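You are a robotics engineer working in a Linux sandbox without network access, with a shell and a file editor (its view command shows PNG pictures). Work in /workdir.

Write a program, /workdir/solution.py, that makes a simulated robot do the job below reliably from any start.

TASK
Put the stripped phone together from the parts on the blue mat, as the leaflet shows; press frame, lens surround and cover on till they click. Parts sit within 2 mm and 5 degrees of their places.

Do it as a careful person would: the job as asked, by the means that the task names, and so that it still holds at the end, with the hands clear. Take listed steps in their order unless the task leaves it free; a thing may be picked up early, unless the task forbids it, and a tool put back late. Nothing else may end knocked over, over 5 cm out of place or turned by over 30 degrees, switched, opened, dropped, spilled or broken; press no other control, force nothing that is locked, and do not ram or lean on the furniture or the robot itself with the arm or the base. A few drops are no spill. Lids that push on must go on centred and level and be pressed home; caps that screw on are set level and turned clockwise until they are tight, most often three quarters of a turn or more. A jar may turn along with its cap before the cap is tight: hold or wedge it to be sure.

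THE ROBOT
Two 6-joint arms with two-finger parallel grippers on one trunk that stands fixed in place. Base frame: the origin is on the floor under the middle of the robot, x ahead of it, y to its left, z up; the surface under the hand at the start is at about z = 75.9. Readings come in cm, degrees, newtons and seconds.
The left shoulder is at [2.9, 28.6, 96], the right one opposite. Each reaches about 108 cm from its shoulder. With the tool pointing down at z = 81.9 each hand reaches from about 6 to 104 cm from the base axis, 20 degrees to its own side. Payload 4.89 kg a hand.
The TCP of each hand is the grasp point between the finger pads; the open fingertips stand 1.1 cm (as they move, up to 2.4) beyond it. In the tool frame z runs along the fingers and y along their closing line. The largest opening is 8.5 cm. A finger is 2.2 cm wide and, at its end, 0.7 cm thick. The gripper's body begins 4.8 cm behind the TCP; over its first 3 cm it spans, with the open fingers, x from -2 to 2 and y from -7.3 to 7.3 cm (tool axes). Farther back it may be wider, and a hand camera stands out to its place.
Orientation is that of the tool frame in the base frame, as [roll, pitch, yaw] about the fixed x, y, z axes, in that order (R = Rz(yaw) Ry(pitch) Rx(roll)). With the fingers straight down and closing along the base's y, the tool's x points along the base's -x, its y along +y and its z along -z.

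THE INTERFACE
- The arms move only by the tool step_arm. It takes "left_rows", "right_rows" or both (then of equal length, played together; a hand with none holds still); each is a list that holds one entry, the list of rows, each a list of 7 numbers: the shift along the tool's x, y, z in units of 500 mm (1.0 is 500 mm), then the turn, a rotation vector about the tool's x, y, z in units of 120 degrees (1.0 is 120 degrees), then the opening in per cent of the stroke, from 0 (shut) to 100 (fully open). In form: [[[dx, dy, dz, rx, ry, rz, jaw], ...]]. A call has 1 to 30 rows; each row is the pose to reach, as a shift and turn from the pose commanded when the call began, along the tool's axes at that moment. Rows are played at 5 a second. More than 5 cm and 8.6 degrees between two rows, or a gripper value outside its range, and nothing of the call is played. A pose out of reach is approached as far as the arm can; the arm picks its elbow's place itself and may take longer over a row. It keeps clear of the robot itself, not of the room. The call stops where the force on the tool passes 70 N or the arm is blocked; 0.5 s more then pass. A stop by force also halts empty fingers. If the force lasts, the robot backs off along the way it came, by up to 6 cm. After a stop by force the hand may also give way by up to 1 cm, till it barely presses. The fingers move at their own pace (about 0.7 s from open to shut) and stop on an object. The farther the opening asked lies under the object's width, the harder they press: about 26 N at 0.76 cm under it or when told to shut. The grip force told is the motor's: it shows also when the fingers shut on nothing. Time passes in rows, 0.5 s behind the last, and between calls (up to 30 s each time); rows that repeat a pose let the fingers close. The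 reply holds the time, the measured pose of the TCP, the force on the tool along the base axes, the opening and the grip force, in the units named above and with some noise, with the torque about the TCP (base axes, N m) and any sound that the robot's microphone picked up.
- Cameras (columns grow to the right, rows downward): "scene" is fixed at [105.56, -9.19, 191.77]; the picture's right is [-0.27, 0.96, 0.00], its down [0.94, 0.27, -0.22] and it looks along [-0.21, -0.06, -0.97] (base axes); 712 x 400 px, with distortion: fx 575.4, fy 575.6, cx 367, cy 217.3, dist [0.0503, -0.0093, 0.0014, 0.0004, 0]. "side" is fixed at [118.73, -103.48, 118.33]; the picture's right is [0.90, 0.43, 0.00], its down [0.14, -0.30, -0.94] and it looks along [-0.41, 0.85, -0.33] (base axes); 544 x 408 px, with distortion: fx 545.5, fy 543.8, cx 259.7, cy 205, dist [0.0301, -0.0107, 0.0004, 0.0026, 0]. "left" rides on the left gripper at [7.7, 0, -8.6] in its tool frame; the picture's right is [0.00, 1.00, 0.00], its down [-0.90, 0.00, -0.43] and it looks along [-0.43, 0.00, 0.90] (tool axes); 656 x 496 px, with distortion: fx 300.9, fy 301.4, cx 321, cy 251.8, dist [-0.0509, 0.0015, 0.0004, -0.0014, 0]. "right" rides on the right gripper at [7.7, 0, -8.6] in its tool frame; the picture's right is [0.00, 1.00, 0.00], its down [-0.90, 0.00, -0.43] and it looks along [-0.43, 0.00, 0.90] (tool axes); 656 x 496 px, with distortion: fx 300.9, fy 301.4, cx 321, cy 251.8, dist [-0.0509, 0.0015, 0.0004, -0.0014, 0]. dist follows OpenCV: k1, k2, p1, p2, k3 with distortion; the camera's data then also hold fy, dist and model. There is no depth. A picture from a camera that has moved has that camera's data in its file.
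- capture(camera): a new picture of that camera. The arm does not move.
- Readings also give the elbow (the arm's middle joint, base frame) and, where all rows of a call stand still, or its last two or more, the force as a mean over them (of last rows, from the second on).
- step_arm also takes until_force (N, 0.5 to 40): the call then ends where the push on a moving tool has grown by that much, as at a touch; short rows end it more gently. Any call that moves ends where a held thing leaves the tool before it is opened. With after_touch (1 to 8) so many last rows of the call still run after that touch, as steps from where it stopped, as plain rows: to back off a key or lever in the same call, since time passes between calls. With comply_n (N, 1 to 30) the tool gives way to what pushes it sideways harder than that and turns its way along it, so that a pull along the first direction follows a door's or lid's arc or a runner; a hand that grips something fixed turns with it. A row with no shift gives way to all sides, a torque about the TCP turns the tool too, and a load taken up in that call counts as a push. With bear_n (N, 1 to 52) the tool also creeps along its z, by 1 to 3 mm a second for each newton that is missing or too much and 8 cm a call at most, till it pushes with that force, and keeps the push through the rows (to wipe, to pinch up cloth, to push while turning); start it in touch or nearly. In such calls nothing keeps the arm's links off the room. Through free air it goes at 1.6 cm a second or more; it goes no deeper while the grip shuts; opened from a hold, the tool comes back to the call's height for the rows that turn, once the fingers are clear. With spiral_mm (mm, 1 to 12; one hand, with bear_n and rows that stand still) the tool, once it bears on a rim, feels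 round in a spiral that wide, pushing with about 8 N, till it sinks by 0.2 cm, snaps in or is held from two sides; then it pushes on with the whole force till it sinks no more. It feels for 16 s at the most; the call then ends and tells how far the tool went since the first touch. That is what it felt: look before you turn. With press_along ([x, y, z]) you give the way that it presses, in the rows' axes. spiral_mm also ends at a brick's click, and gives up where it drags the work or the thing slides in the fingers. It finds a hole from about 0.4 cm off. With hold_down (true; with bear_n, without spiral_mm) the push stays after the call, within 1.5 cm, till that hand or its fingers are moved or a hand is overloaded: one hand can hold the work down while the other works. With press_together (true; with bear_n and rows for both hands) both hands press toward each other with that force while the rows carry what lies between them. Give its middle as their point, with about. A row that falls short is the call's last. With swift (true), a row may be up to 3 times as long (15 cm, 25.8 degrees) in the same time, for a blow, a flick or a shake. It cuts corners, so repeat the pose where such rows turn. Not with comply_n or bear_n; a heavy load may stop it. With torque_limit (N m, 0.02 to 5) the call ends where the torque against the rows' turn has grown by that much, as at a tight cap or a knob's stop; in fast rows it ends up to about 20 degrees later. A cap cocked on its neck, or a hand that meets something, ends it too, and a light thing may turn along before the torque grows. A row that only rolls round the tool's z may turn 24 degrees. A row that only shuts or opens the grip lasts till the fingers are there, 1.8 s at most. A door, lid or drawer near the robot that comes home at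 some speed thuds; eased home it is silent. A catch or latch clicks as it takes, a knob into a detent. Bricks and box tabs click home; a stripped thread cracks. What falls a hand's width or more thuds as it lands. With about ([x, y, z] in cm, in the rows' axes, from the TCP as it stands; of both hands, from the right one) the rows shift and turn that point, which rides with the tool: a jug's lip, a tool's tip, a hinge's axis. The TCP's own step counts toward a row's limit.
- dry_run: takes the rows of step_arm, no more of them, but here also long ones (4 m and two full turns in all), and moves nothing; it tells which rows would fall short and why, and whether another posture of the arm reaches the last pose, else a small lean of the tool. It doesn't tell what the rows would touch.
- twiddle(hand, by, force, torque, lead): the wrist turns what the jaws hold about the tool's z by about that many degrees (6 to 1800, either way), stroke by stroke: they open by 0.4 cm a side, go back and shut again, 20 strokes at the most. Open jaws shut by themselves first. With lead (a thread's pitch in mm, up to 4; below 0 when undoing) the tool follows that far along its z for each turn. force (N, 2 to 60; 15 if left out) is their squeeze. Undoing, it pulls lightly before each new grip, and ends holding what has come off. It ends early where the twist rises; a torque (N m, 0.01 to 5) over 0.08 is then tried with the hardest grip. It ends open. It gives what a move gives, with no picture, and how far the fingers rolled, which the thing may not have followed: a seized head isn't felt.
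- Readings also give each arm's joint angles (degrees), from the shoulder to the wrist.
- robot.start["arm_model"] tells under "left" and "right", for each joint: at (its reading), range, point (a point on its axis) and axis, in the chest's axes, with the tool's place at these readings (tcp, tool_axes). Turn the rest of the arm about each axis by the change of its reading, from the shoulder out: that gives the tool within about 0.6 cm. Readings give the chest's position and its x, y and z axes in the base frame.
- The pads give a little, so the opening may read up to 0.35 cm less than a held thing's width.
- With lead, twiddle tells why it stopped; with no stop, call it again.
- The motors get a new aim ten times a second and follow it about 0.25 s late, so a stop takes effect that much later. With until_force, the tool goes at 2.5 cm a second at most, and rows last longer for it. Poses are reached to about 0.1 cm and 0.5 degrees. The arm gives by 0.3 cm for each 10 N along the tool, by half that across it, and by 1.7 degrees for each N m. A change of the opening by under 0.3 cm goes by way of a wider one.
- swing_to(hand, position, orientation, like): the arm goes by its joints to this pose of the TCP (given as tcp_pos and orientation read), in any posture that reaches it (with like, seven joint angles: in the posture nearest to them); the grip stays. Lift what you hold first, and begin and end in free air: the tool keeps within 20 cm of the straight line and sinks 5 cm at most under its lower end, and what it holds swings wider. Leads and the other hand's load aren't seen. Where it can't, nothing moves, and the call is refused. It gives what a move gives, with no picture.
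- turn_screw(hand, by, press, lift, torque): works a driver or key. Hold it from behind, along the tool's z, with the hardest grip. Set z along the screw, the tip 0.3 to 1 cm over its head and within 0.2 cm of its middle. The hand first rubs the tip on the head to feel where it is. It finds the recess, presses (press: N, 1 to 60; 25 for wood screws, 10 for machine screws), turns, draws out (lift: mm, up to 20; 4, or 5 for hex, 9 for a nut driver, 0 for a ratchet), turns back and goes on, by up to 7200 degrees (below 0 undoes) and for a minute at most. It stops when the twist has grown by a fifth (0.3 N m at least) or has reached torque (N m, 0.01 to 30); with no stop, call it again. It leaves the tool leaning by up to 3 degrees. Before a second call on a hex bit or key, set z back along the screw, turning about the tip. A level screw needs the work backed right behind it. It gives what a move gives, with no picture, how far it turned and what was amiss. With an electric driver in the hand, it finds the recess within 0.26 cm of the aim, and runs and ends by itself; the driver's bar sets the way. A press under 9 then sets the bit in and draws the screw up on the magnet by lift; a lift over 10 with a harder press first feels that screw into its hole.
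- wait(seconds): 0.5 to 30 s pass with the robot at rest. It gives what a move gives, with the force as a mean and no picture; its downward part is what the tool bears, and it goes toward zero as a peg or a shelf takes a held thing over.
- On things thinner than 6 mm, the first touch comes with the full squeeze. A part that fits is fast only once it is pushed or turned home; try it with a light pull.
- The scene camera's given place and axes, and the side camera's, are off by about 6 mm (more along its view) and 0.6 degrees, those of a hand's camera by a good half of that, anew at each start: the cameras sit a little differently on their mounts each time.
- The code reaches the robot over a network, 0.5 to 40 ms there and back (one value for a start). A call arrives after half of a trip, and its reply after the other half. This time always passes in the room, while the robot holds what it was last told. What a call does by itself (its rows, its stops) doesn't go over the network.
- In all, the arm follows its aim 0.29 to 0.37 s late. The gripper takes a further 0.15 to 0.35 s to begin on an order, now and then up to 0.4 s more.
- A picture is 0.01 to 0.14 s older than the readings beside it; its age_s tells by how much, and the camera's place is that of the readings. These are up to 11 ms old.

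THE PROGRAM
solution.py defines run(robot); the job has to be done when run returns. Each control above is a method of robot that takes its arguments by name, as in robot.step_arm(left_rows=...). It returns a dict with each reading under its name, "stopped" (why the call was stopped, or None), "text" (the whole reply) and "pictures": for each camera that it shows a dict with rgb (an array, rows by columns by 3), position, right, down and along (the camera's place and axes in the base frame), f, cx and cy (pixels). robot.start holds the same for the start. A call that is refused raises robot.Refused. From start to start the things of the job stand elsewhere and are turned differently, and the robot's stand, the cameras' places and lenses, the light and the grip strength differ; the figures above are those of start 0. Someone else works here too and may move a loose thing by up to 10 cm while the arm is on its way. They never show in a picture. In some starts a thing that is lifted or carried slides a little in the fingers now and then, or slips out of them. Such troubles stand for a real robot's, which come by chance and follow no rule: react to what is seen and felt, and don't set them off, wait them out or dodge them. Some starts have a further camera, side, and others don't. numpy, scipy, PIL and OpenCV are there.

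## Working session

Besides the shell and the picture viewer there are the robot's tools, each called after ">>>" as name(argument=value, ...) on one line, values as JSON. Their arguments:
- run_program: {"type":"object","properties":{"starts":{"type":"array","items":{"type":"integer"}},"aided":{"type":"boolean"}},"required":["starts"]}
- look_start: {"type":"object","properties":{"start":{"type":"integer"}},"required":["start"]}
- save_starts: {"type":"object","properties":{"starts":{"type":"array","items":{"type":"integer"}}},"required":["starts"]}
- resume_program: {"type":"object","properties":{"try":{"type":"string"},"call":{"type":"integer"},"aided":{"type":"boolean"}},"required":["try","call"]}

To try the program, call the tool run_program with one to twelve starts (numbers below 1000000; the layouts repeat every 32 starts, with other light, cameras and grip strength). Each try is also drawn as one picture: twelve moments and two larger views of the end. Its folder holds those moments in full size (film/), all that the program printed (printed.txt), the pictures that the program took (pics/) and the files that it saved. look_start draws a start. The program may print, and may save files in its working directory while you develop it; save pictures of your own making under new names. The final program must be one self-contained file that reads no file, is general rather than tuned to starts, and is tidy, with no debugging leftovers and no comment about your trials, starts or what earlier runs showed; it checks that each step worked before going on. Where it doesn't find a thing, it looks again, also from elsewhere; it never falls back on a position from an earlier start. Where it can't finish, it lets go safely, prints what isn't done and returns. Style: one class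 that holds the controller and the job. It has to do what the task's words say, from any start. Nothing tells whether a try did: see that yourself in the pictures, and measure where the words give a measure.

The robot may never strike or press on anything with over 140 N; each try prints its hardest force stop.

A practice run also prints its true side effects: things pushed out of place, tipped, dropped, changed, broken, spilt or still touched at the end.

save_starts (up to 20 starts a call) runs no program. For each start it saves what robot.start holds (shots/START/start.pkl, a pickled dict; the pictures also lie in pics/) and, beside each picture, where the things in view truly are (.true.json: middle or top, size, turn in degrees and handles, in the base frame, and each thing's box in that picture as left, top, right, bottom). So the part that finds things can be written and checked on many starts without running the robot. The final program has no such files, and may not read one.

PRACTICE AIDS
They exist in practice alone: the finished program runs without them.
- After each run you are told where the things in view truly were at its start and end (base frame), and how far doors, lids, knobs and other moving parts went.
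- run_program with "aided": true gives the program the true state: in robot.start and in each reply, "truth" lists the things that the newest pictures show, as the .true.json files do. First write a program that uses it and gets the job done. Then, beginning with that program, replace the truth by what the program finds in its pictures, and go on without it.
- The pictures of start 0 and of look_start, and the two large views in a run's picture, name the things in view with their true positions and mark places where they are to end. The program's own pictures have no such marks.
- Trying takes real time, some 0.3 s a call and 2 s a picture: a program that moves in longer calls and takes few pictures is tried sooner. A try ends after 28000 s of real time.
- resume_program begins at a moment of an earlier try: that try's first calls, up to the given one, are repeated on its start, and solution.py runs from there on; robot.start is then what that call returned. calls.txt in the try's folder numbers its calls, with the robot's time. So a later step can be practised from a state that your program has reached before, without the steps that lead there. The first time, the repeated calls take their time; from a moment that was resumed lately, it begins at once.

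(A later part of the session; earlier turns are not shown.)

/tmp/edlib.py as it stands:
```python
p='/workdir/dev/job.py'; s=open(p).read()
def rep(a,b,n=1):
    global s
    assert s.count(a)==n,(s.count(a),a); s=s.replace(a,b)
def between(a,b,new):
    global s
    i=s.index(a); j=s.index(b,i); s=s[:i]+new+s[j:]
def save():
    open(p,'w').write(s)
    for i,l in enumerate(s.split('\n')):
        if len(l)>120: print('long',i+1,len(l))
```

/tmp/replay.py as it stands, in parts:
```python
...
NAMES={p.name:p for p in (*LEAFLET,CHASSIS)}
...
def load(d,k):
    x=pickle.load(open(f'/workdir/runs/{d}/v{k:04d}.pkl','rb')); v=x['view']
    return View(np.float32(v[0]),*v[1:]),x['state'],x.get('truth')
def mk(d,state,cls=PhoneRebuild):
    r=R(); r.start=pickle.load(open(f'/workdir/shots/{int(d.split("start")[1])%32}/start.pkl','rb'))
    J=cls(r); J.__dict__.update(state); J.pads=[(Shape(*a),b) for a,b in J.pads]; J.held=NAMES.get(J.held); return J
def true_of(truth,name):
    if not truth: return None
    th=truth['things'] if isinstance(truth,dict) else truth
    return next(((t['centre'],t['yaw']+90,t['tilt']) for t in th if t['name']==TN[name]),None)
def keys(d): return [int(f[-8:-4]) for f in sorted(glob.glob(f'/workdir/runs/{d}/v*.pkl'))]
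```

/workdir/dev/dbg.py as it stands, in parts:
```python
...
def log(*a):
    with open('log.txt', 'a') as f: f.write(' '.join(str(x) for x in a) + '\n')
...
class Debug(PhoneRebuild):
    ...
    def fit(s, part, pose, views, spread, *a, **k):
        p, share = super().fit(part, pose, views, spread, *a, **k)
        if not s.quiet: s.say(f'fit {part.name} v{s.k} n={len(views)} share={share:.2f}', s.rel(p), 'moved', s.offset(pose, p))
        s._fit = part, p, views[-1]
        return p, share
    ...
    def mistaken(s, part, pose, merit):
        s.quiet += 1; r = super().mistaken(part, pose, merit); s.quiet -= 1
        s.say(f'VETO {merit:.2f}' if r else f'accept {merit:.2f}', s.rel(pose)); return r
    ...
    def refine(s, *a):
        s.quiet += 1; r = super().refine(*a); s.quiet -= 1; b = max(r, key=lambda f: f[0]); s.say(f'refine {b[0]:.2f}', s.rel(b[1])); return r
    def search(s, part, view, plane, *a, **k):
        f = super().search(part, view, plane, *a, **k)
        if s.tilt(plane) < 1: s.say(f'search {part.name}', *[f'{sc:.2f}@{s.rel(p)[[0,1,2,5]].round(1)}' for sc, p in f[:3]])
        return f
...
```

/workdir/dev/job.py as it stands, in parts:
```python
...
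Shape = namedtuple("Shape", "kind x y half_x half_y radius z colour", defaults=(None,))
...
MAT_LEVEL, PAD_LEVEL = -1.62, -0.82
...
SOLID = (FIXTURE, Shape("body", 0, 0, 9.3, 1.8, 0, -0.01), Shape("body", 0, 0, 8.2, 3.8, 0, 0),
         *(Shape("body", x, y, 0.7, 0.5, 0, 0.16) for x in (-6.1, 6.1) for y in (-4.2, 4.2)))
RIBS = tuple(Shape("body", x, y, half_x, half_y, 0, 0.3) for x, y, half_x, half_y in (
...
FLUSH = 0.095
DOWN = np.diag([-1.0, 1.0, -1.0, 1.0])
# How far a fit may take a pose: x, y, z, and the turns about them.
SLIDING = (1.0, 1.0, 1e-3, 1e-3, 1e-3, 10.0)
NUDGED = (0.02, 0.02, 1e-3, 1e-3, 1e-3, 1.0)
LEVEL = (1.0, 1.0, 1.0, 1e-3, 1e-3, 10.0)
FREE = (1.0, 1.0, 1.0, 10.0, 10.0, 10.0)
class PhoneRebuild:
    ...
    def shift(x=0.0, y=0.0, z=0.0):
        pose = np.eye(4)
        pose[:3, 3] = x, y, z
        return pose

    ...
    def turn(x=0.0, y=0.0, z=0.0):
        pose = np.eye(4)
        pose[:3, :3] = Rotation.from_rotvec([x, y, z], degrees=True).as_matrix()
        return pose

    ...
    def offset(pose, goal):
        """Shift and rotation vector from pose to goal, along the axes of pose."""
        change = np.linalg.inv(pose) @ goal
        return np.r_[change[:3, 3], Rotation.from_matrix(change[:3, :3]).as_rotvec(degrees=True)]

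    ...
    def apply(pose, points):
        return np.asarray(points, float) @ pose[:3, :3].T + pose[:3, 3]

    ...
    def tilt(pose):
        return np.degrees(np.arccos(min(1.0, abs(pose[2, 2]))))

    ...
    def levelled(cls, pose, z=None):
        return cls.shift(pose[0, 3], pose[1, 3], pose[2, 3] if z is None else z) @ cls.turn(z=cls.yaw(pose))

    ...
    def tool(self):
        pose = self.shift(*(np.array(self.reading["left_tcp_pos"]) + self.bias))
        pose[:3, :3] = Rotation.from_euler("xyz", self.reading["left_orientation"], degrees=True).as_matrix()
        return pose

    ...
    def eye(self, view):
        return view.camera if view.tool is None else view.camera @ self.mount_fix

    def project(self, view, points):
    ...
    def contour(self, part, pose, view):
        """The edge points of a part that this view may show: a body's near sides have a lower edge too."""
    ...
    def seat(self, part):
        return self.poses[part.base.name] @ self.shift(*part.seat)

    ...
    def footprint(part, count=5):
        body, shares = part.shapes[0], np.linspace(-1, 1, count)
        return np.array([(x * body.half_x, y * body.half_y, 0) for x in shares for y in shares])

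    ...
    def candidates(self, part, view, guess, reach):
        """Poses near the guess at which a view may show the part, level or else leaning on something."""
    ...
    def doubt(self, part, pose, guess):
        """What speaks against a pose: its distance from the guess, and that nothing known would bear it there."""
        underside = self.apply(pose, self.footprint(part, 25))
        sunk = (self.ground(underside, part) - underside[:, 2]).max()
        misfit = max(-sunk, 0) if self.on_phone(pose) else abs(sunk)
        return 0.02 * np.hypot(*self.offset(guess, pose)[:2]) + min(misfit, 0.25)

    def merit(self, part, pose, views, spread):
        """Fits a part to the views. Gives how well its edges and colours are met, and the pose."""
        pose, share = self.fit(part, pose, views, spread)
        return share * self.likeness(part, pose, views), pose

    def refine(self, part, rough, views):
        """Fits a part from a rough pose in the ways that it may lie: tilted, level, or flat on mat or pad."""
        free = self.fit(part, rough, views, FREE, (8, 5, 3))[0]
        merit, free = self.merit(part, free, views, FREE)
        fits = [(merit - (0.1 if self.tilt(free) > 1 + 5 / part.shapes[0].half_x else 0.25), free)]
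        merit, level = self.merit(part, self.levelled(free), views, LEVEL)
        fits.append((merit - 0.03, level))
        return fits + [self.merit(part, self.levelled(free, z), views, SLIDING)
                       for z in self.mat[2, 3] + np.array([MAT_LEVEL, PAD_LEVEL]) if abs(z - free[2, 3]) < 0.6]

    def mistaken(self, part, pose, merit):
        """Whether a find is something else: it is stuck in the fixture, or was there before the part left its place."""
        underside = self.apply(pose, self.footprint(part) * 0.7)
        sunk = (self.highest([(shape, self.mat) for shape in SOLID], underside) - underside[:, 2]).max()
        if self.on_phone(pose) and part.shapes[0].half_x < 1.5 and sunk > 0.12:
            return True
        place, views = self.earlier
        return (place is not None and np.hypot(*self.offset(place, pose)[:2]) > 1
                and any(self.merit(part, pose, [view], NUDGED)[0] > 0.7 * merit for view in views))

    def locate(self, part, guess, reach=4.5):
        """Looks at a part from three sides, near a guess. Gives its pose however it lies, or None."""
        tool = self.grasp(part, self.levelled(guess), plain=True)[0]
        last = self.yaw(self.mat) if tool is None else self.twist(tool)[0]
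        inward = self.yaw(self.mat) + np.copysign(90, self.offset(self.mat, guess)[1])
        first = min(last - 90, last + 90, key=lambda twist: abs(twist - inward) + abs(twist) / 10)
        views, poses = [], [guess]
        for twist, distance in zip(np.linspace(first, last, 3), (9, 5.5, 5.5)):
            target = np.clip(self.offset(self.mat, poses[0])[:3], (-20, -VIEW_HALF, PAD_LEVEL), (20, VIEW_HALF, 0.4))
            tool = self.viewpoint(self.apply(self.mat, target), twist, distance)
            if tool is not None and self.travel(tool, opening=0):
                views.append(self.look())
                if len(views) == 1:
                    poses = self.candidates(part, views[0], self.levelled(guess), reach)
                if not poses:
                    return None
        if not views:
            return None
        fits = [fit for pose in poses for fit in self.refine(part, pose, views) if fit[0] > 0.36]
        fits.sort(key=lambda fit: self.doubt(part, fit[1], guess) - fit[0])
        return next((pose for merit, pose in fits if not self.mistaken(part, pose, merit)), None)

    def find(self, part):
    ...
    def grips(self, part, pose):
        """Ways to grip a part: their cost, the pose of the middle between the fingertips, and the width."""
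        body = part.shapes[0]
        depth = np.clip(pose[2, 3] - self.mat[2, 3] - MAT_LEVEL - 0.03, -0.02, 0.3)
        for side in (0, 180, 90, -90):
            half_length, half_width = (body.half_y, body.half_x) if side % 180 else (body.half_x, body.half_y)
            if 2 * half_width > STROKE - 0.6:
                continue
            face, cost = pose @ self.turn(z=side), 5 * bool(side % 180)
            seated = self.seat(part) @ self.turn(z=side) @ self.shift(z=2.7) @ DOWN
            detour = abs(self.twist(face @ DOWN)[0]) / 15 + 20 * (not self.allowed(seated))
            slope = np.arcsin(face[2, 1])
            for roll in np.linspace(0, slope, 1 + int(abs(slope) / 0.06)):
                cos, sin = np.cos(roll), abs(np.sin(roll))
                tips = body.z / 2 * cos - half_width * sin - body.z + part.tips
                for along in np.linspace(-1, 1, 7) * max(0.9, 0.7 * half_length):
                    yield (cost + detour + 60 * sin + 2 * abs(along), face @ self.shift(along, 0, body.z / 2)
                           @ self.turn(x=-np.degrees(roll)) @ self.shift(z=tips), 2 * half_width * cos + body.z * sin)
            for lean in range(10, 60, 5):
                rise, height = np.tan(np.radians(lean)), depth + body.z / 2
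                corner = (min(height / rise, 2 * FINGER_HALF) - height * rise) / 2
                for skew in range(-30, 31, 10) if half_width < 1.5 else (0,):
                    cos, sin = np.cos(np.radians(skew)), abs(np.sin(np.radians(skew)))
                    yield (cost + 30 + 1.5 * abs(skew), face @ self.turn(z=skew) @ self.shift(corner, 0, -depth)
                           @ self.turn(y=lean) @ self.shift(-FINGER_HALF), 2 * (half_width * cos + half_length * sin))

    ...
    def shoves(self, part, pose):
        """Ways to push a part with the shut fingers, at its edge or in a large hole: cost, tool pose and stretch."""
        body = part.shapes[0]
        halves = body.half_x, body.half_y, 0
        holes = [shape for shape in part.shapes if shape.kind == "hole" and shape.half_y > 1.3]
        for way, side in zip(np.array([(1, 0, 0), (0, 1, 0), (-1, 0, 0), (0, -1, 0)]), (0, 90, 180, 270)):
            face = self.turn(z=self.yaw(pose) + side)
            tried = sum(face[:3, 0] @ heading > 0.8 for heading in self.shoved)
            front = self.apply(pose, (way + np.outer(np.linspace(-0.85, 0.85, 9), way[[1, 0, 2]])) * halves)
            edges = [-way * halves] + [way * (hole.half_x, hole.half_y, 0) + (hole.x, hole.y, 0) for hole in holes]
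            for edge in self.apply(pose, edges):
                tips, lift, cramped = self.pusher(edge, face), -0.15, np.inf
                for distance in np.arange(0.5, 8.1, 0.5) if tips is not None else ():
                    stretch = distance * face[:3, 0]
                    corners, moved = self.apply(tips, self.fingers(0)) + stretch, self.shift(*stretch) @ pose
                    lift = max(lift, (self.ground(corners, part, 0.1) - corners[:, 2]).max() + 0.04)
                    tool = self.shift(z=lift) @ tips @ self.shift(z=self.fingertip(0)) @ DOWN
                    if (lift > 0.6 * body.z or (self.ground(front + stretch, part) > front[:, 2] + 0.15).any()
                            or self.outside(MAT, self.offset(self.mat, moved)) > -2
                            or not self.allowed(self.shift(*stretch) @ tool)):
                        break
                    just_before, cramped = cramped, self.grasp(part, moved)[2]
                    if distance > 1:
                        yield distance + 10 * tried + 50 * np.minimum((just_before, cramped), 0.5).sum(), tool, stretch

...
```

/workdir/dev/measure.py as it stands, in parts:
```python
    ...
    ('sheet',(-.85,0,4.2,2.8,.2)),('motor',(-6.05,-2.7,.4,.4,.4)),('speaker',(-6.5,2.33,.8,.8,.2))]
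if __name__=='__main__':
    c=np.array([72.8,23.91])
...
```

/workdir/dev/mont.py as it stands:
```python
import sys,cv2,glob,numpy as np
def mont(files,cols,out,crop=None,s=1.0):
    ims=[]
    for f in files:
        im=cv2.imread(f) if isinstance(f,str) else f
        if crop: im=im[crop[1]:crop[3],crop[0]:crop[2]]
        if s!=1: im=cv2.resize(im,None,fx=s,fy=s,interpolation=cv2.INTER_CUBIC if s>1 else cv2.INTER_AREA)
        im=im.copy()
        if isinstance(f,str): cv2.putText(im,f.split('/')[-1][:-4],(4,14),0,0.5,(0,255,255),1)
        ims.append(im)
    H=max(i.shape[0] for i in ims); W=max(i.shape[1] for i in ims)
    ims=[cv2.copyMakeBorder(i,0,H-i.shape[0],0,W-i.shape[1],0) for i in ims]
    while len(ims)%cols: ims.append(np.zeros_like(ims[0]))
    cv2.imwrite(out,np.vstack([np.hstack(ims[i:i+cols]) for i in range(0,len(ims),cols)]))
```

View /tmp/a.png

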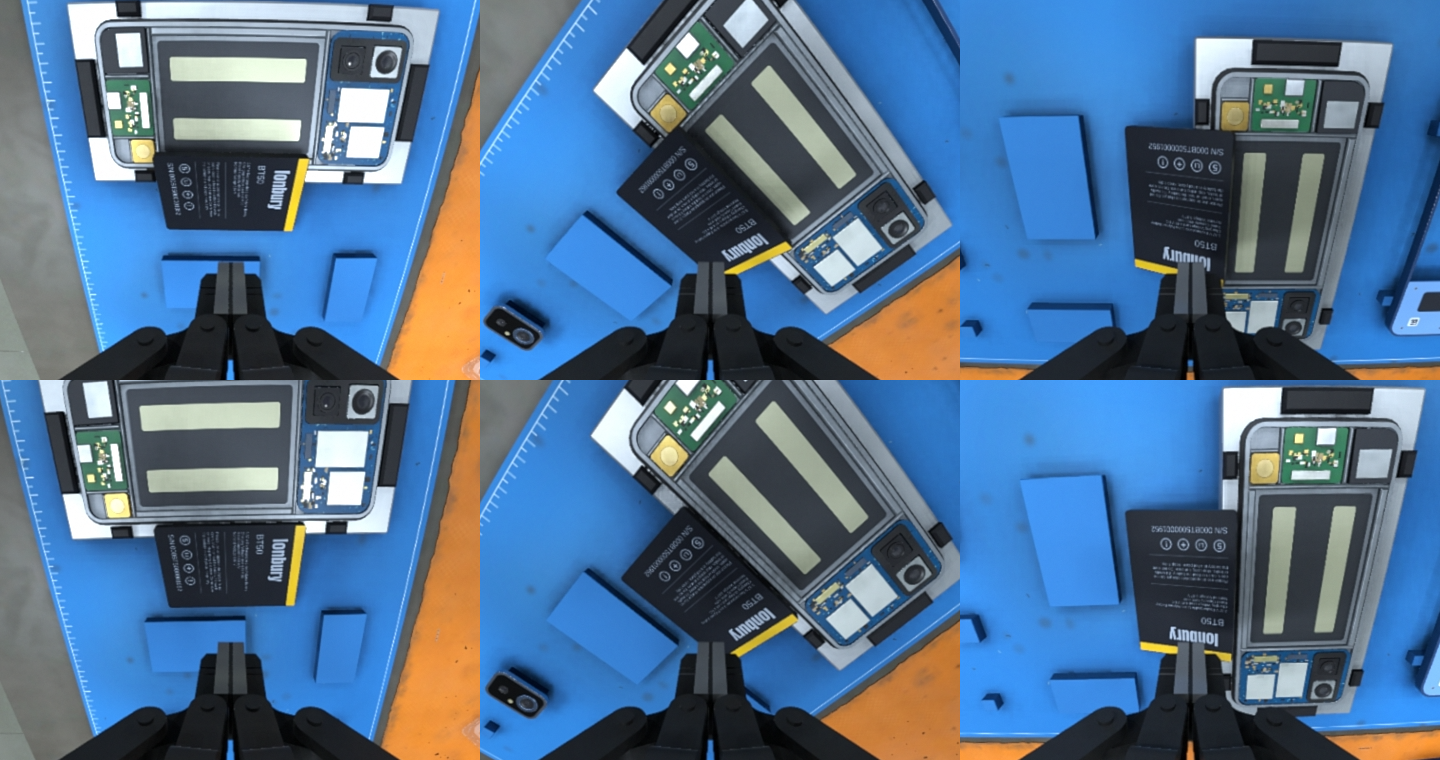

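```bash
cd /tmp; cat > /tmp/t_tilt.py <<'E'
from replay import *
import time,os
def cases(d,name):
    K=keys(d); L=open(f'/workdir/runs/{d}/log.txt').read().split('\n')
    for l in L:
        m=re.match(r'\[(\d+)\] locate (.*?) -> (.*)',l)
        if not m or m[2]!=name: continue
        k=int(m[1]); i=K.index(k); vs=[load(d,q) for q in K[i-2:i+1]]
        if any(v[0].opening>1 for v in vs): continue
        yield k,vs
if __name__=='__main__':
  d,name=sys.argv[1:3]; part=NAMES[name]; old=None
  for k,vs in cases(d,name):
    t=true_of(vs[-1][2],name)
    if t is None or t[2]<3 or t==old: continue
    old=t
    J=mk(d,vs[0][1]); views=[v[0] for v in vs]; guess=J.poses[name]
    t0=time.time()
    poses=J.candidates(part,views[0],J.levelled(guess),4.5)
    fits=[f for p in poses for f in J.refine(part,p,views)]
    fits.sort(key=lambda fit: J.doubt(part, fit[1], guess) - fit[0])
    m,p=fits[0]; c=J.apply(p,(0,0,part.shapes[0].z/2))
    print(k,'true',t[1:],f'got tilt {J.tilt(p):.1f} merit {m:.2f} d={J.doubt(part,p,guess):.2f} err',c-t[0],len(poses),f'{time.time()-t0:.0f}s',end=' ')
    if os.environ.get('T'):
      best=max((J.merit(part,J.fit(part,J.shift(*t[0])@J.turn(z=t[1])@J.turn(x=sg*t[2])@J.shift(z=-part.shapes[0].z/2),views,FREE,(8,5,3))[0],views,FREE) for sg in (-1,1)),key=lambda f:f[0])
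      print(f'| from truth {best[0]:.2f} d={J.doubt(part,best[1],guess):.2f} tilt {J.tilt(best[1]):.1f}',J.apply(best[1],(0,0,part.shapes[0].z/2))-t[0],end='')
    print()
E
T=1 python3 t_tilt.py 024_start38 battery
```

```text
299 true (0.0, 8) got tilt 9.1 merit 0.69 d=0.00 err [-0.08  0.07  0.1 ] 2 2s | from truth 0.79 d=0.00 tilt 9.0 [-0.08  0.07  0.1 ]
350 true (0.0, 8) got tilt 8.2 merit 0.68 d=0.02 err [-0.08  0.04  0.03] 4 3s | from truth 0.78 d=0.02 tilt 8.3 [-0.08  0.04  0.03]
390 true (-1.0, 17) got tilt 15.5 merit 0.80 d=0.09 err [-0.04  0.04 -0.02] 4 3s | from truth 0.89 d=0.09 tilt 15.5 [-0.04  0.04 -0.02]
433 true (-2.0, 21) got tilt 18.2 merit 0.53 d=0.23 err [-0.05  0.11 -0.1 ] 5 4s | from truth 0.89 d=0.06 tilt 21.4 [-0.07  0.03 -0.04]
450 true (-2.0, 21) got tilt 18.3 merit 0.61 d=0.17 err [-0.04  0.1  -0.04] 4 3s | from truth 0.72 d=0.18 tilt 18.3 [-0.04  0.09 -0.06]
467 true (-2.0, 21) got tilt 18.1 merit 0.59 d=0.16 err [-0.    0.08  0.06] 4 3s | from truth 0.69 d=0.16 tilt 18.1 [-0.    0.08  0.06]
496 true (15.0, 19) got tilt 11.4 merit 0.42 d=0.22 err [-0.24  0.41  0.43] 4 3s | from truth 0.95 d=0.15 tilt 18.8 [-0.09 -0.05  0.02]
551 true (0.0, 10) got tilt 10.2 merit 0.78 d=0.01 err [-0.06  0.    0.03] 2 2s | from truth 0.88 d=0.01 tilt 10.2 [-0.06  0.    0.03]
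605 true (0.0, 10) got tilt 11.1 merit 0.72 d=0.08 err [-0.09 -0.03 -0.01] 3 2s | from truth 0.82 d=0.09 tilt 11.1 [-0.09 -0.03 -0.01]
646 true (0.0, 14) got tilt 8.5 merit 0.56 d=0.22 err [-0.15 -0.04  0.4 ] 4 3s | from truth 0.54 d=0.25 tilt 3.6 [-0.08 -0.08  0.08]
662 true (0.0, 14) got tilt 8.8 merit 0.65 d=0.25 err [-0.09 -0.09  0.13] 4 3s | from truth 0.75 d=0.25 tilt 8.8 [-0.09 -0.09  0.13]
712 true (0.0, 14) got tilt 13.4 merit 0.77 d=0.26 err [-0.02  0.01 -0.01] 4 2s | from truth 0.86 d=0.26 tilt 13.4 [-0.02  0.   -0.02]
762 true (0.0, 23) got tilt 10.7 merit 0.40 d=0.26 err [-0.07  0.47  0.1 ] 4 3s | from truth 0.90 d=0.25 tilt 22.9 [-0.08  0.03  0.07]
779 true (0.0, 24) got tilt 15.9 merit 0.42 d=0.06 err [-0.13  0.58  0.61] 6 4s | from truth 0.88 d=0.25 tilt 23.7 [-0.06 -0.01 -0.03]
876 true (-2.0, 21) got tilt 16.6 merit 0.66 d=0.27 err [ 0.02  0.11 -0.21] 8 5s | from truth 0.96 d=0.06 tilt 20.8 [-0.01  0.05 -0.02]
903 true (0.0, 16) got tilt 7.5 merit 0.37 d=0.14 err [-0.17  0.17  0.91] 4 2s | from truth 0.72 d=0.11 tilt 13.9 [-0.09  0.16  0.21]
1013 true (0.0, 16) got tilt 0.0 merit 0.54 d=0.25 err [-0.06  0.29 -0.02] 4 3s | from truth 0.61 d=0.25 tilt 12.0 [-0.07  0.23  0.1 ]
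```

```bash
cd /tmp; cat > /tmp/t_tilt2.py <<'E'
from t_tilt import *
class X(PhoneRebuild):
    def leaning(self, part, view, guess, reach):
        heights = self.mat[2, 3] - guess[2, 3] + np.array([PAD_LEVEL, -0.2, 0.4]); found=[]
        swing = 32 if part.shapes[0].half_y > 2 else 180
        for z in heights:
            for lean in (-24, -12, 12, 24):
                for turn in (self.turn(x=lean), self.turn(y=lean)):
                    found += self.search(part, view, self.shift(z=z - 0.3) @ guess @ turn, reach, swing)[:1]
        return found
d,name=sys.argv[1:3]; part=NAMES[name]; old=None
for k,vs in cases(d,name):
    t=true_of(vs[-1][2],name)
    if t is None or t[2]<12 or t==old: continue
    old=t
    J=mk(d,vs[0][1],X); views=[v[0] for v in vs]; guess=J.poses[name]
    t0=time.time()
    found=J.leaning(part,views[0],J.levelled(guess),4.5); found.sort(key=lambda f:-f[0]); t1=time.time()-t0
    lv=max(s for z in (-1.62,-.82,-.2,.4) for s,p in J.search(part,views[0],J.levelled(guess,J.mat[2,3]+z),4.5))
    print(k,t[1:],f'level {lv:.2f} {t1:.1f}s')
    for s,p in found[:4]:
        a=J.merit(part,J.fit(part,p,views,FREE,(8,5,3))[0],views,FREE); b=J.merit(part,p,views,FREE)
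        print(f'    {s:.2f} d={J.doubt(part,p,guess):.2f}',J.offset(J.mat,p)[1:5],f'wide {a[0]:.2f} {J.tilt(a[1]):.1f}  narrow {b[0]:.2f} {J.tilt(b[1]):.1f}')
E
python3 t_tilt2.py 024_start38 battery
```

```text
390 (-1.0, 17) level 0.63 0.8s
    0.72 d=0.25 [-6.47 -0.5  12.   -0.02] wide 0.90 15.5  narrow 0.90 15.5
    0.69 d=0.26 [-6.22  0.15 12.   -0.02] wide 0.90 15.5  narrow 0.64 15.3
    0.65 d=0.25 [-6.47 -1.12 12.   -0.02] wide 0.89 15.5  narrow 0.63 12.0
    0.65 d=0.26 [-6.48 -0.11 -1.   23.99] wide 0.39 24.0  narrow 0.31 23.5
433 (-2.0, 21) level 0.58 0.8s
    0.69 d=0.26 [-6.13 -0.45 12.   -0.1 ] wide 0.63 18.2  narrow 0.56 18.1
    0.68 d=0.26 [-5.91  0.31 24.   -0.21] wide 0.63 18.2  narrow 0.47 23.1
    0.68 d=0.26 [-5.87  0.21 12.   -0.1 ] wide 0.62 18.3  narrow 0.37 15.5
    0.66 d=0.25 [-6.38 -1.12 12.   -0.1 ] wide 0.64 18.0  narrow 0.54 16.0
450 (-2.0, 21) level 0.57 0.7s
    0.70 d=0.25 [-5.89  0.21 24.   -0.54] wide 0.71 18.3  narrow 0.60 19.7
    0.69 d=0.25 [-6.13 -0.5  12.   -0.27] wide 0.72 18.3  narrow 0.56 16.7
    0.69 d=0.25 [-5.87  0.15 12.   -0.27] wide 0.70 18.4  narrow 0.59 15.9
    0.66 d=0.26 [-6.39 -1.17 12.   -0.27] wide 0.71 18.3  narrow 0.71 18.1
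467 (-2.0, 21) level 0.57 0.7s
    0.69 d=0.26 [-6.2  -0.5  12.   -0.29] wide 0.69 18.1  narrow 0.59 16.0
    0.68 d=0.26 [-5.93  0.15 12.   -0.29] wide 0.60 16.2  narrow 0.57 14.5
    0.66 d=0.26 [-6.45 -1.17 12.   -0.29] wide 0.69 18.1  narrow 0.68 17.8
    0.65 d=0.25 [-6.18  0.1  24.   -0.58] wide 0.69 18.1  narrow 0.65 19.1
496 (15.0, 19) level 0.56 0.6s
    0.63 d=0.28 [-7.53 -0.77 11.82 -2.33] wide 0.64 16.2  narrow 0.53 15.4
    0.61 d=0.27 [-7.27 -0.12 11.82 -2.33] wide 0.49 13.0  narrow 0.47 12.2
    0.58 d=0.28 [-7.54 -1.39 11.82 -2.33] wide 0.45 8.6  narrow 0.45 8.4
    0.57 d=0.27 [-7.44 -0.43 23.64 -4.66] wide 0.95 18.8  narrow 0.95 18.8
646 (0.0, 14) level 0.69 0.6s
    0.72 d=0.26 [-7.05  0.15 12.   -0.01] wide 0.62 13.2  narrow 0.51 13.4
    0.72 d=0.25 [-7.3  -0.5  12.   -0.01] wide 0.53 3.6  narrow 0.62 7.6
    0.71 d=0.26 [-7.3  -1.17 -0.51 11.99] wide 0.54 3.6  narrow 0.40 8.8
    0.68 d=0.26 [-7.04 -0.55 -0.51 11.99] wide 0.46 10.8  narrow 0.35 11.6
662 (0.0, 14) level 0.69 0.7s
    0.72 d=0.25 [-7.28 -0.5  11.98 -0.71] wide 0.75 8.8  narrow 0.77 8.8
    0.70 d=0.26 [-7.03  0.15 12.   -0.18] wide 0.68 9.3  narrow 0.38 13.7
    0.70 d=0.26 [-7.29 -0.55  0.18 12.  ] wide 0.74 8.8  narrow 0.49 8.1
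    0.68 d=0.26 [-7.56 -1.23  0.18 12.  ] wide 0.44 16.8  narrow 0.43 15.6
712 (0.0, 14) level 0.64 0.5s
    0.70 d=0.05 [-7.15 -0.45 12.   -0.02] wide 0.87 13.4  narrow 0.76 11.7
    0.67 d=0.26 [-7.41 -1.12 12.   -0.02] wide 0.86 13.4  narrow 0.85 13.4
    0.64 d=0.26 [-6.9   0.21 12.   -0.02] wide 0.42 12.0  narrow 0.46 14.6
    0.64 d=0.26 [-7.41 -1.23 -0.51 11.99] wide 0.44 8.3  narrow 0.43 9.4
762 (0.0, 23) level 0.62 0.7s
    0.65 d=0.26 [-5.   -0.39 12.    0.01] wide 0.51 10.6  narrow 0.50 10.8
    0.64 d=0.26 [-5.26 -1.07 11.99  0.53] wide 0.54 16.8  narrow 0.40 15.0
    0.63 d=0.26 [-5.25 -1.17 -0.53 11.99] wide 0.39 8.4  narrow 0.38 9.4
    0.63 d=0.26 [-4.99 -0.55 -0.53 11.99] wide 0.50 10.0  narrow 0.37 9.4
779 (0.0, 24) level 0.61 0.9s
    0.66 d=0.25 [-4.96 -0.5  12.   -0.02] wide 0.55 14.3  narrow 0.52 14.0
    0.64 d=0.01 [-4.71  0.15 12.   -0.02] wide 0.56 14.6  narrow 0.54 16.1
    0.63 d=0.26 [-5.22 -1.17 12.   -0.02] wide 0.54 14.0  narrow 0.52 14.3
    0.60 d=0.26 [-5.44 -0.71 24.   -0.05] wide 0.88 23.7  narrow 0.62 25.0
876 (-2.0, 21) level 0.56 0.9s
    0.68 d=0.27 [-5.82 -0.72 12.   -0.26] wide 0.73 17.2  narrow 0.75 16.7
    0.64 d=0.28 [-5.83 -1.34 12.   -0.26] wide 0.74 16.9  narrow 0.75 16.5
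    0.63 d=0.06 [-5.57 -0.06 12.   -0.26] wide 0.72 17.2  narrow 0.52 15.1
    0.62 d=0.12 [-5.76 -0.32 24.   -0.51] wide 0.97 20.8  narrow 0.97 20.8
903 (0.0, 16) level 0.68 0.8s
    0.73 d=0.26 [-6.6  -1.01 12.   -0.19] wide 0.67 13.5  narrow 0.71 14.2
    0.72 d=0.10 [-6.34 -0.34 12.   -0.19] wide 0.55 11.7  narrow 0.54 11.6
    0.68 d=0.27 [-6.33  0.1   0.19 12.  ] wide 0.57 10.1  narrow 0.46 12.2
    0.67 d=0.28 [-6.08  0.32 12.   -0.19] wide 0.58 10.0  narrow 0.45 14.8
1013 (0.0, 16) level 0.69 0.9s
    0.74 d=0.11 [-6.5 -0.5 12.   0. ] wide 0.59 11.8  narrow 0.60 11.9
    0.71 d=0.25 [-6.5  -1.12 12.    0.  ] wide 0.60 11.8  narrow 0.59 11.0
    0.67 d=0.26 [-6.25  0.15 12.    0.  ] wide 0.59 11.7  narrow 0.51 14.2
    0.64 d=0.26 [-6.76 -1.17 -0.52 11.99] wide 0.42 17.2  narrow 0.31 15.5
```

```bash
cd /tmp; cat > /tmp/t_ov.py <<'E'
from t_tilt import *
import cv2
from mont import mont
d,name=sys.argv[1:3]; part=NAMES[name]; ims=[]
for k,vs in cases(d,name):
    if str(k) not in sys.argv[3:]: continue
    t=true_of(vs[-1][2],name); J=mk(d,vs[0][1]); views=[v[0] for v in vs]
    p=J.shift(-0.07,0.02,0)@J.shift(*t[0])@J.turn(z=t[1])@J.turn(x=t[2])@J.shift(z=-part.shapes[0].z/2)
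    for reaches in ((1.5,1.5),(2.5,1.5,1.5),(4,2.5,1.5,1.5)):
        q,sh=J.fit(part,p,views,FREE,reaches); print(k,reaches,f'{sh:.2f} {J.tilt(q):.1f}',J.offset(p,q))
    for v in views:
        pts,nrm,_=J.contour(part,q,v); px=J.project(v,J.apply(q,pts)); c=px.mean(0); r=int(np.abs(px-c).max()*1.2); lo=np.maximum((c-r).astype(int),0); z=480/(2*r)
        im=cv2.resize(v.rgb[lo[1]:lo[1]+2*r,lo[0]:lo[0]+2*r,::-1].astype(np.uint8),None,fx=z,fy=z,interpolation=cv2.INTER_CUBIC)
        im=(255*(im/255.)**0.7).astype(np.uint8)
        for u in px: cv2.circle(im,tuple(np.rint(((u-lo+.5)*z-.5)*16).astype(int).tolist()),18,(0,0,255),-1,cv2.LINE_AA,4)
        ims.append(im)
mont(ims,3,'/tmp/one.png')
E
python3 t_ov.py 024_start38 battery 662 1013
```

```text
662 (1.5, 1.5) 1.09 13.5 [ 0.   -0.05  0.02 -0.52 -0.11  0.42]
662 (2.5, 1.5, 1.5) 1.09 13.5 [ 0.   -0.05  0.02 -0.52 -0.11  0.42]
662 (4, 2.5, 1.5, 1.5) 1.09 13.5 [ 0.   -0.05  0.02 -0.51 -0.1   0.42]
1013 (1.5, 1.5) 1.03 16.0 [ 0.01  0.04 -0.02 -0.03 -0.05  0.21]
1013 (2.5, 1.5, 1.5) 1.04 16.0 [ 0.01  0.04 -0.02 -0.03 -0.05  0.2 ]
1013 (4, 2.5, 1.5, 1.5) 0.94 13.2 [ 0.01  0.11 -0.05 -2.77  0.09 -0.03]
```

View /tmp/one.png

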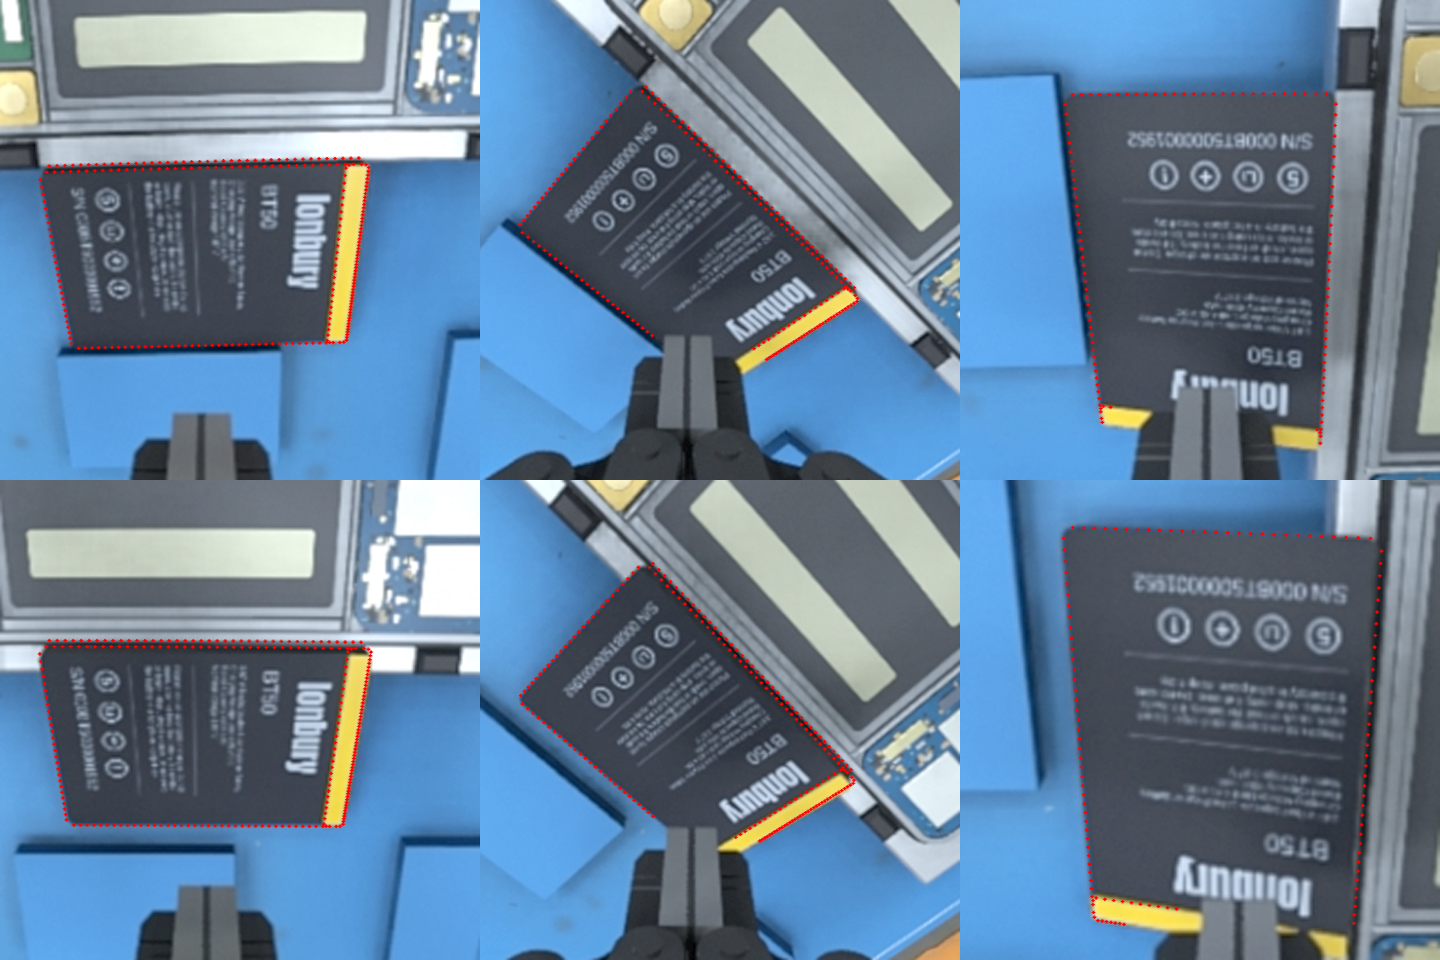

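```bash
cd /tmp; cat > /tmp/t_tilt3.py <<'E'
from t_tilt import *
MODE=sys.argv[3]
class X(PhoneRebuild):
    wide=False
    def contour(self, part, pose, view):
        p,n,c=super().contour(part,pose,view)
        if self.wide:
            low=p[:,2]==0
            S={tuple(q) for q in p[low,:2]}
            keep=low|np.array([tuple(q) not in S for q in p[:,:2]],bool)
            return p[keep],n[keep],c
        return p,n,c
    def fit(self, part, start, views, spread, reaches=(4, 2.5, 1.5, 1.5)):
        if 's' not in MODE: return super().fit(part,start,views,spread,reaches)
        w=tuple(r for r in reaches if r>2.6); n=tuple(r for r in reaches if r<2.6); out=start,0
        if w: self.wide=True; out=super().fit(part,start,views,spread,w); self.wide=False
        if n: out=super().fit(part,out[0],views,spread,n)
        return out
    def rock(self, part, merit, pose, views):
        body = part.shapes[0]
        hinges = [self.turn(z=side) @ self.shift(body.half_y if side % 180 else body.half_x) for side in (0, 90, 180, 270)]
        for _ in range(5):
            starts = [pose @ hinge @ self.turn(y=angle) @ np.linalg.inv(hinge) for hinge in hinges for angle in (-9, -4, 4, 9)]
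            best = max((self.merit(part, s, views, FREE) for s in starts), key=lambda f:f[0])
            if best[0] < merit + 0.02: break
            merit, pose = best
        return merit, pose
d,name=sys.argv[1:3]; part=NAMES[name]; old=None
for k,vs in cases(d,name):
    t=true_of(vs[-1][2],name)
    if t is None or t[2]<3 or t==old: continue
    old=t
    J=mk(d,vs[0][1],X); views=[v[0] for v in vs]; guess=J.poses[name]
    t0=time.time()
    poses=J.candidates(part,views[0],J.levelled(guess),4.5)
    fits=[f for p in poses for f in J.refine(part,p,views)]
    fits.sort(key=lambda fit: J.doubt(part, fit[1], guess) - fit[0])
    m,p=fits[0]; s=f'{k} {t[2]} first {J.tilt(p):.1f} {m:.2f}'
    if 'r' in MODE: m,p=J.rock(part,m+0.1*(J.tilt(p)>1),p,views)
    print(s,f'-> {J.tilt(p):.1f} {m:.2f} d={J.doubt(part,p,guess):.2f} err',J.apply(p,(0,0,part.shapes[0].z/2))-t[0],f'{time.time()-t0:.0f}s','' if abs(J.tilt(p)-t[2])<1.6 else 'BAD')
E
(python3 t_tilt3.py 024_start38 battery r > o1.txt &  python3 t_tilt3.py 024_start38 battery sr > o2.txt; wait); cat o1.txt; echo; cat o2.txt
```

```text
299 8 first 9.1 0.69 -> 9.1 0.79 d=0.00 err [-0.08  0.07  0.1 ] 5s 
350 8 first 8.2 0.68 -> 8.2 0.78 d=0.02 err [-0.08  0.04  0.03] 6s 
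390 17 first 15.5 0.80 -> 15.5 0.90 d=0.09 err [-0.04  0.04 -0.02] 6s 
433 21 first 18.2 0.53 -> 21.4 0.89 d=0.06 err [-0.07  0.03 -0.04] 8s 
450 21 first 18.3 0.61 -> 21.3 0.93 d=0.08 err [-0.05  0.   -0.05] 8s 
467 21 first 18.1 0.59 -> 20.6 0.97 d=0.06 err [-0.01 -0.04  0.01] 7s 
496 19 first 11.4 0.42 -> 18.8 0.95 d=0.15 err [-0.09 -0.05  0.02] 13s 
551 10 first 10.2 0.78 -> 10.2 0.88 d=0.01 err [-0.06  0.    0.03] 4s 
605 10 first 11.1 0.72 -> 11.1 0.82 d=0.08 err [-0.09 -0.03 -0.01] 5s 
646 14 first 8.5 0.56 -> 13.1 0.94 d=0.25 err [-0.1  -0.06  0.04] 8s 
662 14 first 8.8 0.65 -> 13.5 0.99 d=0.25 err [-0.07 -0.03  0.01] 7s 
712 14 first 13.4 0.77 -> 13.4 0.87 d=0.26 err [-0.02  0.01 -0.01] 6s 
762 23 first 10.7 0.40 -> 22.9 0.90 d=0.25 err [-0.08  0.03  0.07] 11s 
779 24 first 15.9 0.42 -> 18.2 0.58 d=0.10 err [-0.12  0.45  0.5 ] 9s BAD
876 21 first 16.6 0.66 -> 20.8 0.97 d=0.07 err [-0.01  0.04 -0.03] 10s 
903 16 first 7.5 0.37 -> 14.2 0.71 d=0.08 err [-0.09  0.16  0.22] 8s BAD
1013 16 first 0.0 0.54 -> 16.0 0.92 d=0.01 err [-0.06  0.06 -0.01] 12s 

299 8 first 9.1 0.68 -> 9.1 0.78 d=0.00 err [-0.08  0.07  0.1 ] 5s 
350 8 first 8.2 0.68 -> 8.2 0.78 d=0.02 err [-0.08  0.04  0.03] 6s 
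390 17 first 15.5 0.80 -> 15.5 0.90 d=0.09 err [-0.04  0.04 -0.02] 5s 
433 21 first 21.4 0.79 -> 21.4 0.89 d=0.06 err [-0.07  0.03 -0.04] 6s 
450 21 first 21.3 0.83 -> 21.3 0.93 d=0.08 err [-0.05  0.   -0.05] 5s 
467 21 first 18.1 0.59 -> 20.6 0.97 d=0.05 err [-0.01 -0.04  0.01] 8s 
496 19 first 13.0 0.41 -> 19.0 0.55 d=0.11 err [-0.23  0.44  0.19] 8s 
551 10 first 10.2 0.78 -> 10.2 0.88 d=0.01 err [-0.06  0.    0.03] 5s 
605 10 first 11.1 0.71 -> 11.1 0.81 d=0.09 err [-0.09 -0.03 -0.01] 5s 
646 14 first 7.7 0.53 -> 13.2 0.93 d=0.25 err [-0.1  -0.06  0.04] 6s 
662 14 first 8.9 0.65 -> 13.5 0.99 d=0.25 err [-0.07 -0.03  0.01] 7s 
712 14 first 13.4 0.76 -> 13.4 0.86 d=0.26 err [-0.02 -0.   -0.03] 5s 
762 23 first 10.5 0.41 -> 22.9 0.90 d=0.25 err [-0.08  0.03  0.07] 9s 
779 24 first 15.6 0.40 -> 18.0 0.61 d=0.09 err [-0.12  0.46  0.5 ] 11s BAD
876 21 first 16.7 0.64 -> 20.8 0.97 d=0.07 err [-0.01  0.04 -0.03] 13s 
903 16 first 14.3 0.61 -> 16.0 0.90 d=0.03 err [-0.07 -0.01  0.01] 13s 
1013 16 first 13.2 0.70 -> 13.2 0.80 d=0.15 err [-0.06  0.15 -0.01] 6s BAD
```

```bash
cd /tmp; python3 - <<'E'
s=open('/tmp/t_tilt3.py').read()
s=s.replace("            best = max(","            if 'a' in MODE: starts += [self.shift(z=z) @ pose for z in (-0.5, 0.5)]\n            if 'b' in MODE: starts += [pose @ self.shift(*(way * sign)) for way in 0.4 * np.eye(3) for sign in (-1, 1)]\n            if 'c' in MODE: starts += [pose @ self.shift(x, y, z) for x, y in ((0.4, 0), (-0.4, 0), (0, 0.4), (0, -0.4)) for z in (-0.4, 0.4)]\n            best = max(")
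s=s.replace("t[2]<3","t[2]<12")
open('/tmp/t_tilt3.py','w').write(s)
E
(python3 t_tilt3.py 024_start38 battery rb > o1.txt &  python3 t_tilt3.py 024_start38 battery rc > o2.txt; wait); cat o1.txt; echo; cat o2.txt
```

```text
390 17 first 15.5 0.80 -> 15.5 0.90 d=0.09 err [-0.04  0.04 -0.02] 8s 
433 21 first 18.2 0.53 -> 21.4 0.89 d=0.06 err [-0.07  0.03 -0.04] 12s 
450 21 first 18.3 0.61 -> 21.3 0.93 d=0.08 err [-0.05  0.   -0.05] 11s 
467 21 first 18.1 0.59 -> 20.6 0.97 d=0.06 err [-0.01 -0.04  0.01] 9s 
496 19 first 11.4 0.42 -> 18.8 0.95 d=0.15 err [-0.09 -0.05  0.02] 12s 
646 14 first 8.5 0.56 -> 13.1 0.94 d=0.25 err [-0.1  -0.06  0.04] 9s 
662 14 first 8.8 0.65 -> 13.5 0.99 d=0.25 err [-0.07 -0.03  0.01] 8s 
712 14 first 13.4 0.77 -> 13.4 0.87 d=0.26 err [-0.02  0.01 -0.01] 6s 
762 23 first 10.7 0.40 -> 22.9 0.90 d=0.25 err [-0.08  0.03  0.07] 13s 
779 24 first 15.9 0.42 -> 23.7 0.88 d=0.25 err [-0.06 -0.01 -0.03] 18s 
876 21 first 16.6 0.66 -> 20.8 0.97 d=0.07 err [-0.01  0.04 -0.03] 11s 
903 16 first 7.5 0.37 -> 14.4 0.75 d=0.03 err [-0.08  0.17  0.23] 12s BAD
1013 16 first 0.0 0.54 -> 16.0 0.92 d=0.01 err [-0.06  0.06 -0.01] 12s 

390 17 first 15.5 0.80 -> 15.5 0.90 d=0.09 err [-0.04  0.04 -0.02] 8s 
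433 21 first 18.2 0.53 -> 21.4 0.89 d=0.06 err [-0.07  0.03 -0.04] 13s 
450 21 first 18.3 0.61 -> 21.3 0.93 d=0.08 err [-0.05  0.   -0.05] 10s 
467 21 first 18.1 0.59 -> 20.6 0.97 d=0.06 err [-0.01 -0.04  0.01] 9s 
496 19 first 11.4 0.42 -> 18.8 0.95 d=0.15 err [-0.09 -0.05  0.02] 13s 
646 14 first 8.5 0.56 -> 13.1 0.94 d=0.25 err [-0.1  -0.06  0.04] 9s 
662 14 first 8.8 0.65 -> 13.5 0.99 d=0.25 err [-0.07 -0.03  0.01] 8s 
712 14 first 13.4 0.77 -> 13.4 0.87 d=0.26 err [-0.02  0.01 -0.01] 6s 
762 23 first 10.7 0.40 -> 22.9 0.90 d=0.25 err [-0.08  0.03  0.07] 13s 
779 24 first 15.9 0.42 -> 18.2 0.58 d=0.10 err [-0.12  0.45  0.5 ] 9s BAD
876 21 first 16.6 0.66 -> 20.8 0.97 d=0.07 err [-0.01  0.04 -0.03] 11s 
903 16 first 7.5 0.37 -> 16.0 0.89 d=0.03 err [-0.06 -0.01  0.01] 14s 
1013 16 first 0.0 0.54 -> 16.0 0.92 d=0.01 err [-0.06  0.06 -0.01] 16s 
```

```bash
cd /workdir; python3 - <<'E'
exec(open('/tmp/edlib.py').read())
rep('''Shape("body", x, y, 0.7, 0.5, 0, 0.16)''','''Shape("body", x, y, 0.65, 0.42, 0, 0.16)''')
rep('''underside = self.apply(pose, self.footprint(part, 25))''','''underside = self.apply(pose, self.footprint(part, 25) * 0.96)''')
between('''    def refine(self''','''    def mistaken(self''','''    def tilted(self, part, rough, views):
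        """Fits a part with all freedom. That alone gains some merit, which is taken off."""
        merit, pose = self.merit(part, rough, views, FREE)
        return merit - (0.1 if self.tilt(pose) > 1 + 5 / part.shapes[0].half_x else 0.25), pose

    def refine(self, part, rough, views):
        """Fits a part from a rough pose in the ways that it may lie: tilted, level, or flat on mat or pad."""
        merit, free = self.tilted(part, self.fit(part, rough, views, FREE, (8, 5, 3))[0], views)
        level_merit, level = self.merit(part, self.levelled(free), views, LEVEL)
        return [(merit, free), (level_merit - 0.03, level),
                *(self.merit(part, self.levelled(free, z), views, SLIDING)
                  for z in self.mat[2, 3] + np.array([MAT_LEVEL, PAD_LEVEL]) if abs(z - free[2, 3]) < 0.6)]

    def rock(self, part, fit, views):
        """Betters a poor fit by nudging it and tipping it about its sides, whose two edges are easily mixed up."""
        body = part.shapes[0]
        hinges = [self.turn(z=side) @ self.shift(body.half_y if side % 180 else body.half_x) for side in SIDES]
        moves = [hinge @ self.turn(y=angle) @ np.linalg.inv(hinge) for hinge in hinges for angle in (-9, -4, 4, 9)]
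        moves += [self.shift(*(length * way)) for way in np.eye(3) for length in (-0.4, 0.4)]
        while fit[0] < 0.78:
            better = max((self.tilted(part, fit[1] @ move, views) for move in moves), key=lambda fit: fit[0])
            if better[0] < fit[0] + 0.02:
                break
            fit = better
        return fit

''')
rep('''        fits = [fit for pose in poses for fit in self.refine(part, pose, views) if fit[0] > 0.36]
        fits.sort(key=lambda fit: self.doubt(part, fit[1], guess) - fit[0])
        return next((pose for merit, pose in fits if not self.mistaken(part, pose, merit)), None)
''','''        return self.choose(part, poses, views, guess)

    def choose(self, part, poses, views, guess):
        """Of the fits from some rough poses, the likeliest that is really the part."""
        fits = [fit for pose in poses for fit in self.refine(part, pose, views)]
        if part.shapes[0].half_y > 2:
            leaning = [fit for fit in fits if self.tilt(fit[1]) > 1]
            if leaning and max(merit for merit, _ in fits) < 0.78:
                fits.append(self.rock(part, max(leaning, key=lambda fit: fit[0]), views))
        fits.sort(key=lambda fit: self.doubt(part, fit[1], guess) - fit[0])
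        return next((pose for merit, pose in fits if merit > 0.36 and not self.mistaken(part, pose, merit)), None)
''')
rep('''        if not views:
            return None
        return self.choose(part, poses, views, guess)''','''        return self.choose(part, poses, views, guess) if views else None''')
rep('''DOWN = np.diag''','''SIDES = (0, 90, 180, 270)
DOWN = np.diag''')
rep('''(0, -1, 0)]), (0, 90, 180, 270)):''','''(0, -1, 0)]), SIDES):''')
rep('''        for side in (0, 180, 90, -90):''','''        for side in SIDES:''')
save()
E
cat > /tmp/t_tilt.py <<'E'
from replay import *
import time,os
def cases(d,name):
    K=keys(d); L=open(f'/workdir/runs/{d}/log.txt').read().split('\n')
    for l in L:
        m=re.match(r'\[(\d+)\] locate (.*?) -> (.*)',l)
        if not m or m[2]!=name: continue
        k=int(m[1]); i=K.index(k); vs=[load(d,q) for q in K[i-2:i+1]]
        if any(v[0].opening>1 for v in vs): continue
        yield k,vs
if __name__=='__main__':
 name=sys.argv[1]; part=NAMES[name]
 for d in sys.argv[2:]:
  old=None
  for k,vs in cases(d,name):
    t=true_of(vs[-1][2],name)
    if t is None or t[2]<int(os.environ.get('MIN',3)) or t==old: continue
    old=t
    J=mk(d,vs[0][1]); views=[v[0] for v in vs]; guess=J.poses[name]; J.earlier=(None,[])
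    if np.hypot(*(views[0].tool[:2,3]-guess[:2,3]))>12: guess=J.seat(part)
    t0=time.time()
    p=J.choose(part,J.candidates(part,views[0],J.levelled(guess),4.5),views,guess)
    if p is None: print(d,k,t,'NONE'); continue
    e=J.apply(p,(0,0,part.shapes[0].z/2))-t[0]
    print(d[4:],k,t[2],f'-> {J.tilt(p):.1f} m={J.merit(part,p,views,NUDGED)[0]:.2f} d={J.doubt(part,p,guess):.2f} err',e,f'{time.time()-t0:.0f}s','' if abs(J.tilt(p)-t[2])<1.6 and abs(e).max()<0.2 else 'BAD')
E
cd /tmp; python3 t_tilt.py battery 024_start38
```

```text
start38 299 8 -> 9.1 m=0.79 d=0.02 err [-0.08  0.07  0.1 ] 4s 
start38 350 8 -> 8.2 m=0.78 d=0.03 err [-0.08  0.04  0.03] 5s 
start38 390 17 -> 15.5 m=0.89 d=0.12 err [-0.04  0.04 -0.02] 2s 
start38 433 21 -> 21.4 m=0.90 d=0.00 err [-0.07  0.03 -0.04] 5s 
start38 450 21 -> 21.3 m=0.93 d=0.02 err [-0.05  0.   -0.05] 4s 
start38 467 21 -> 20.6 m=0.97 d=0.01 err [-0.01 -0.04  0.01] 4s 
start38 496 19 -> 18.8 m=0.95 d=0.11 err [-0.09 -0.05  0.02] 9s 
start38 551 10 -> 10.2 m=0.88 d=0.00 err [-0.06  0.    0.03] 2s 
start38 605 10 -> 11.1 m=0.81 d=0.06 err [-0.09 -0.03 -0.01] 4s 
start38 646 14 -> 13.1 m=0.93 d=0.25 err [-0.1  -0.06  0.04] 5s 
start38 662 14 -> 13.5 m=0.98 d=0.01 err [-0.07 -0.03  0.01] 4s 
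start38 712 14 -> 13.4 m=0.85 d=0.03 err [-0.02  0.01 -0.01] 5s 
start38 762 23 -> 22.9 m=0.90 d=0.09 err [-0.08  0.03  0.07] 9s 
start38 779 24 -> 23.7 m=0.88 d=0.04 err [-0.06 -0.01 -0.03] 12s 
start38 876 21 -> 20.8 m=0.97 d=0.04 err [-0.01  0.04 -0.03] 9s 
start38 903 16 -> 16.0 m=0.89 d=0.05 err [-0.06 -0.01  0.01] 6s 
start38 1013 16 -> 16.1 m=0.92 d=0.05 err [-0.06  0.07  0.02] 5s 
```

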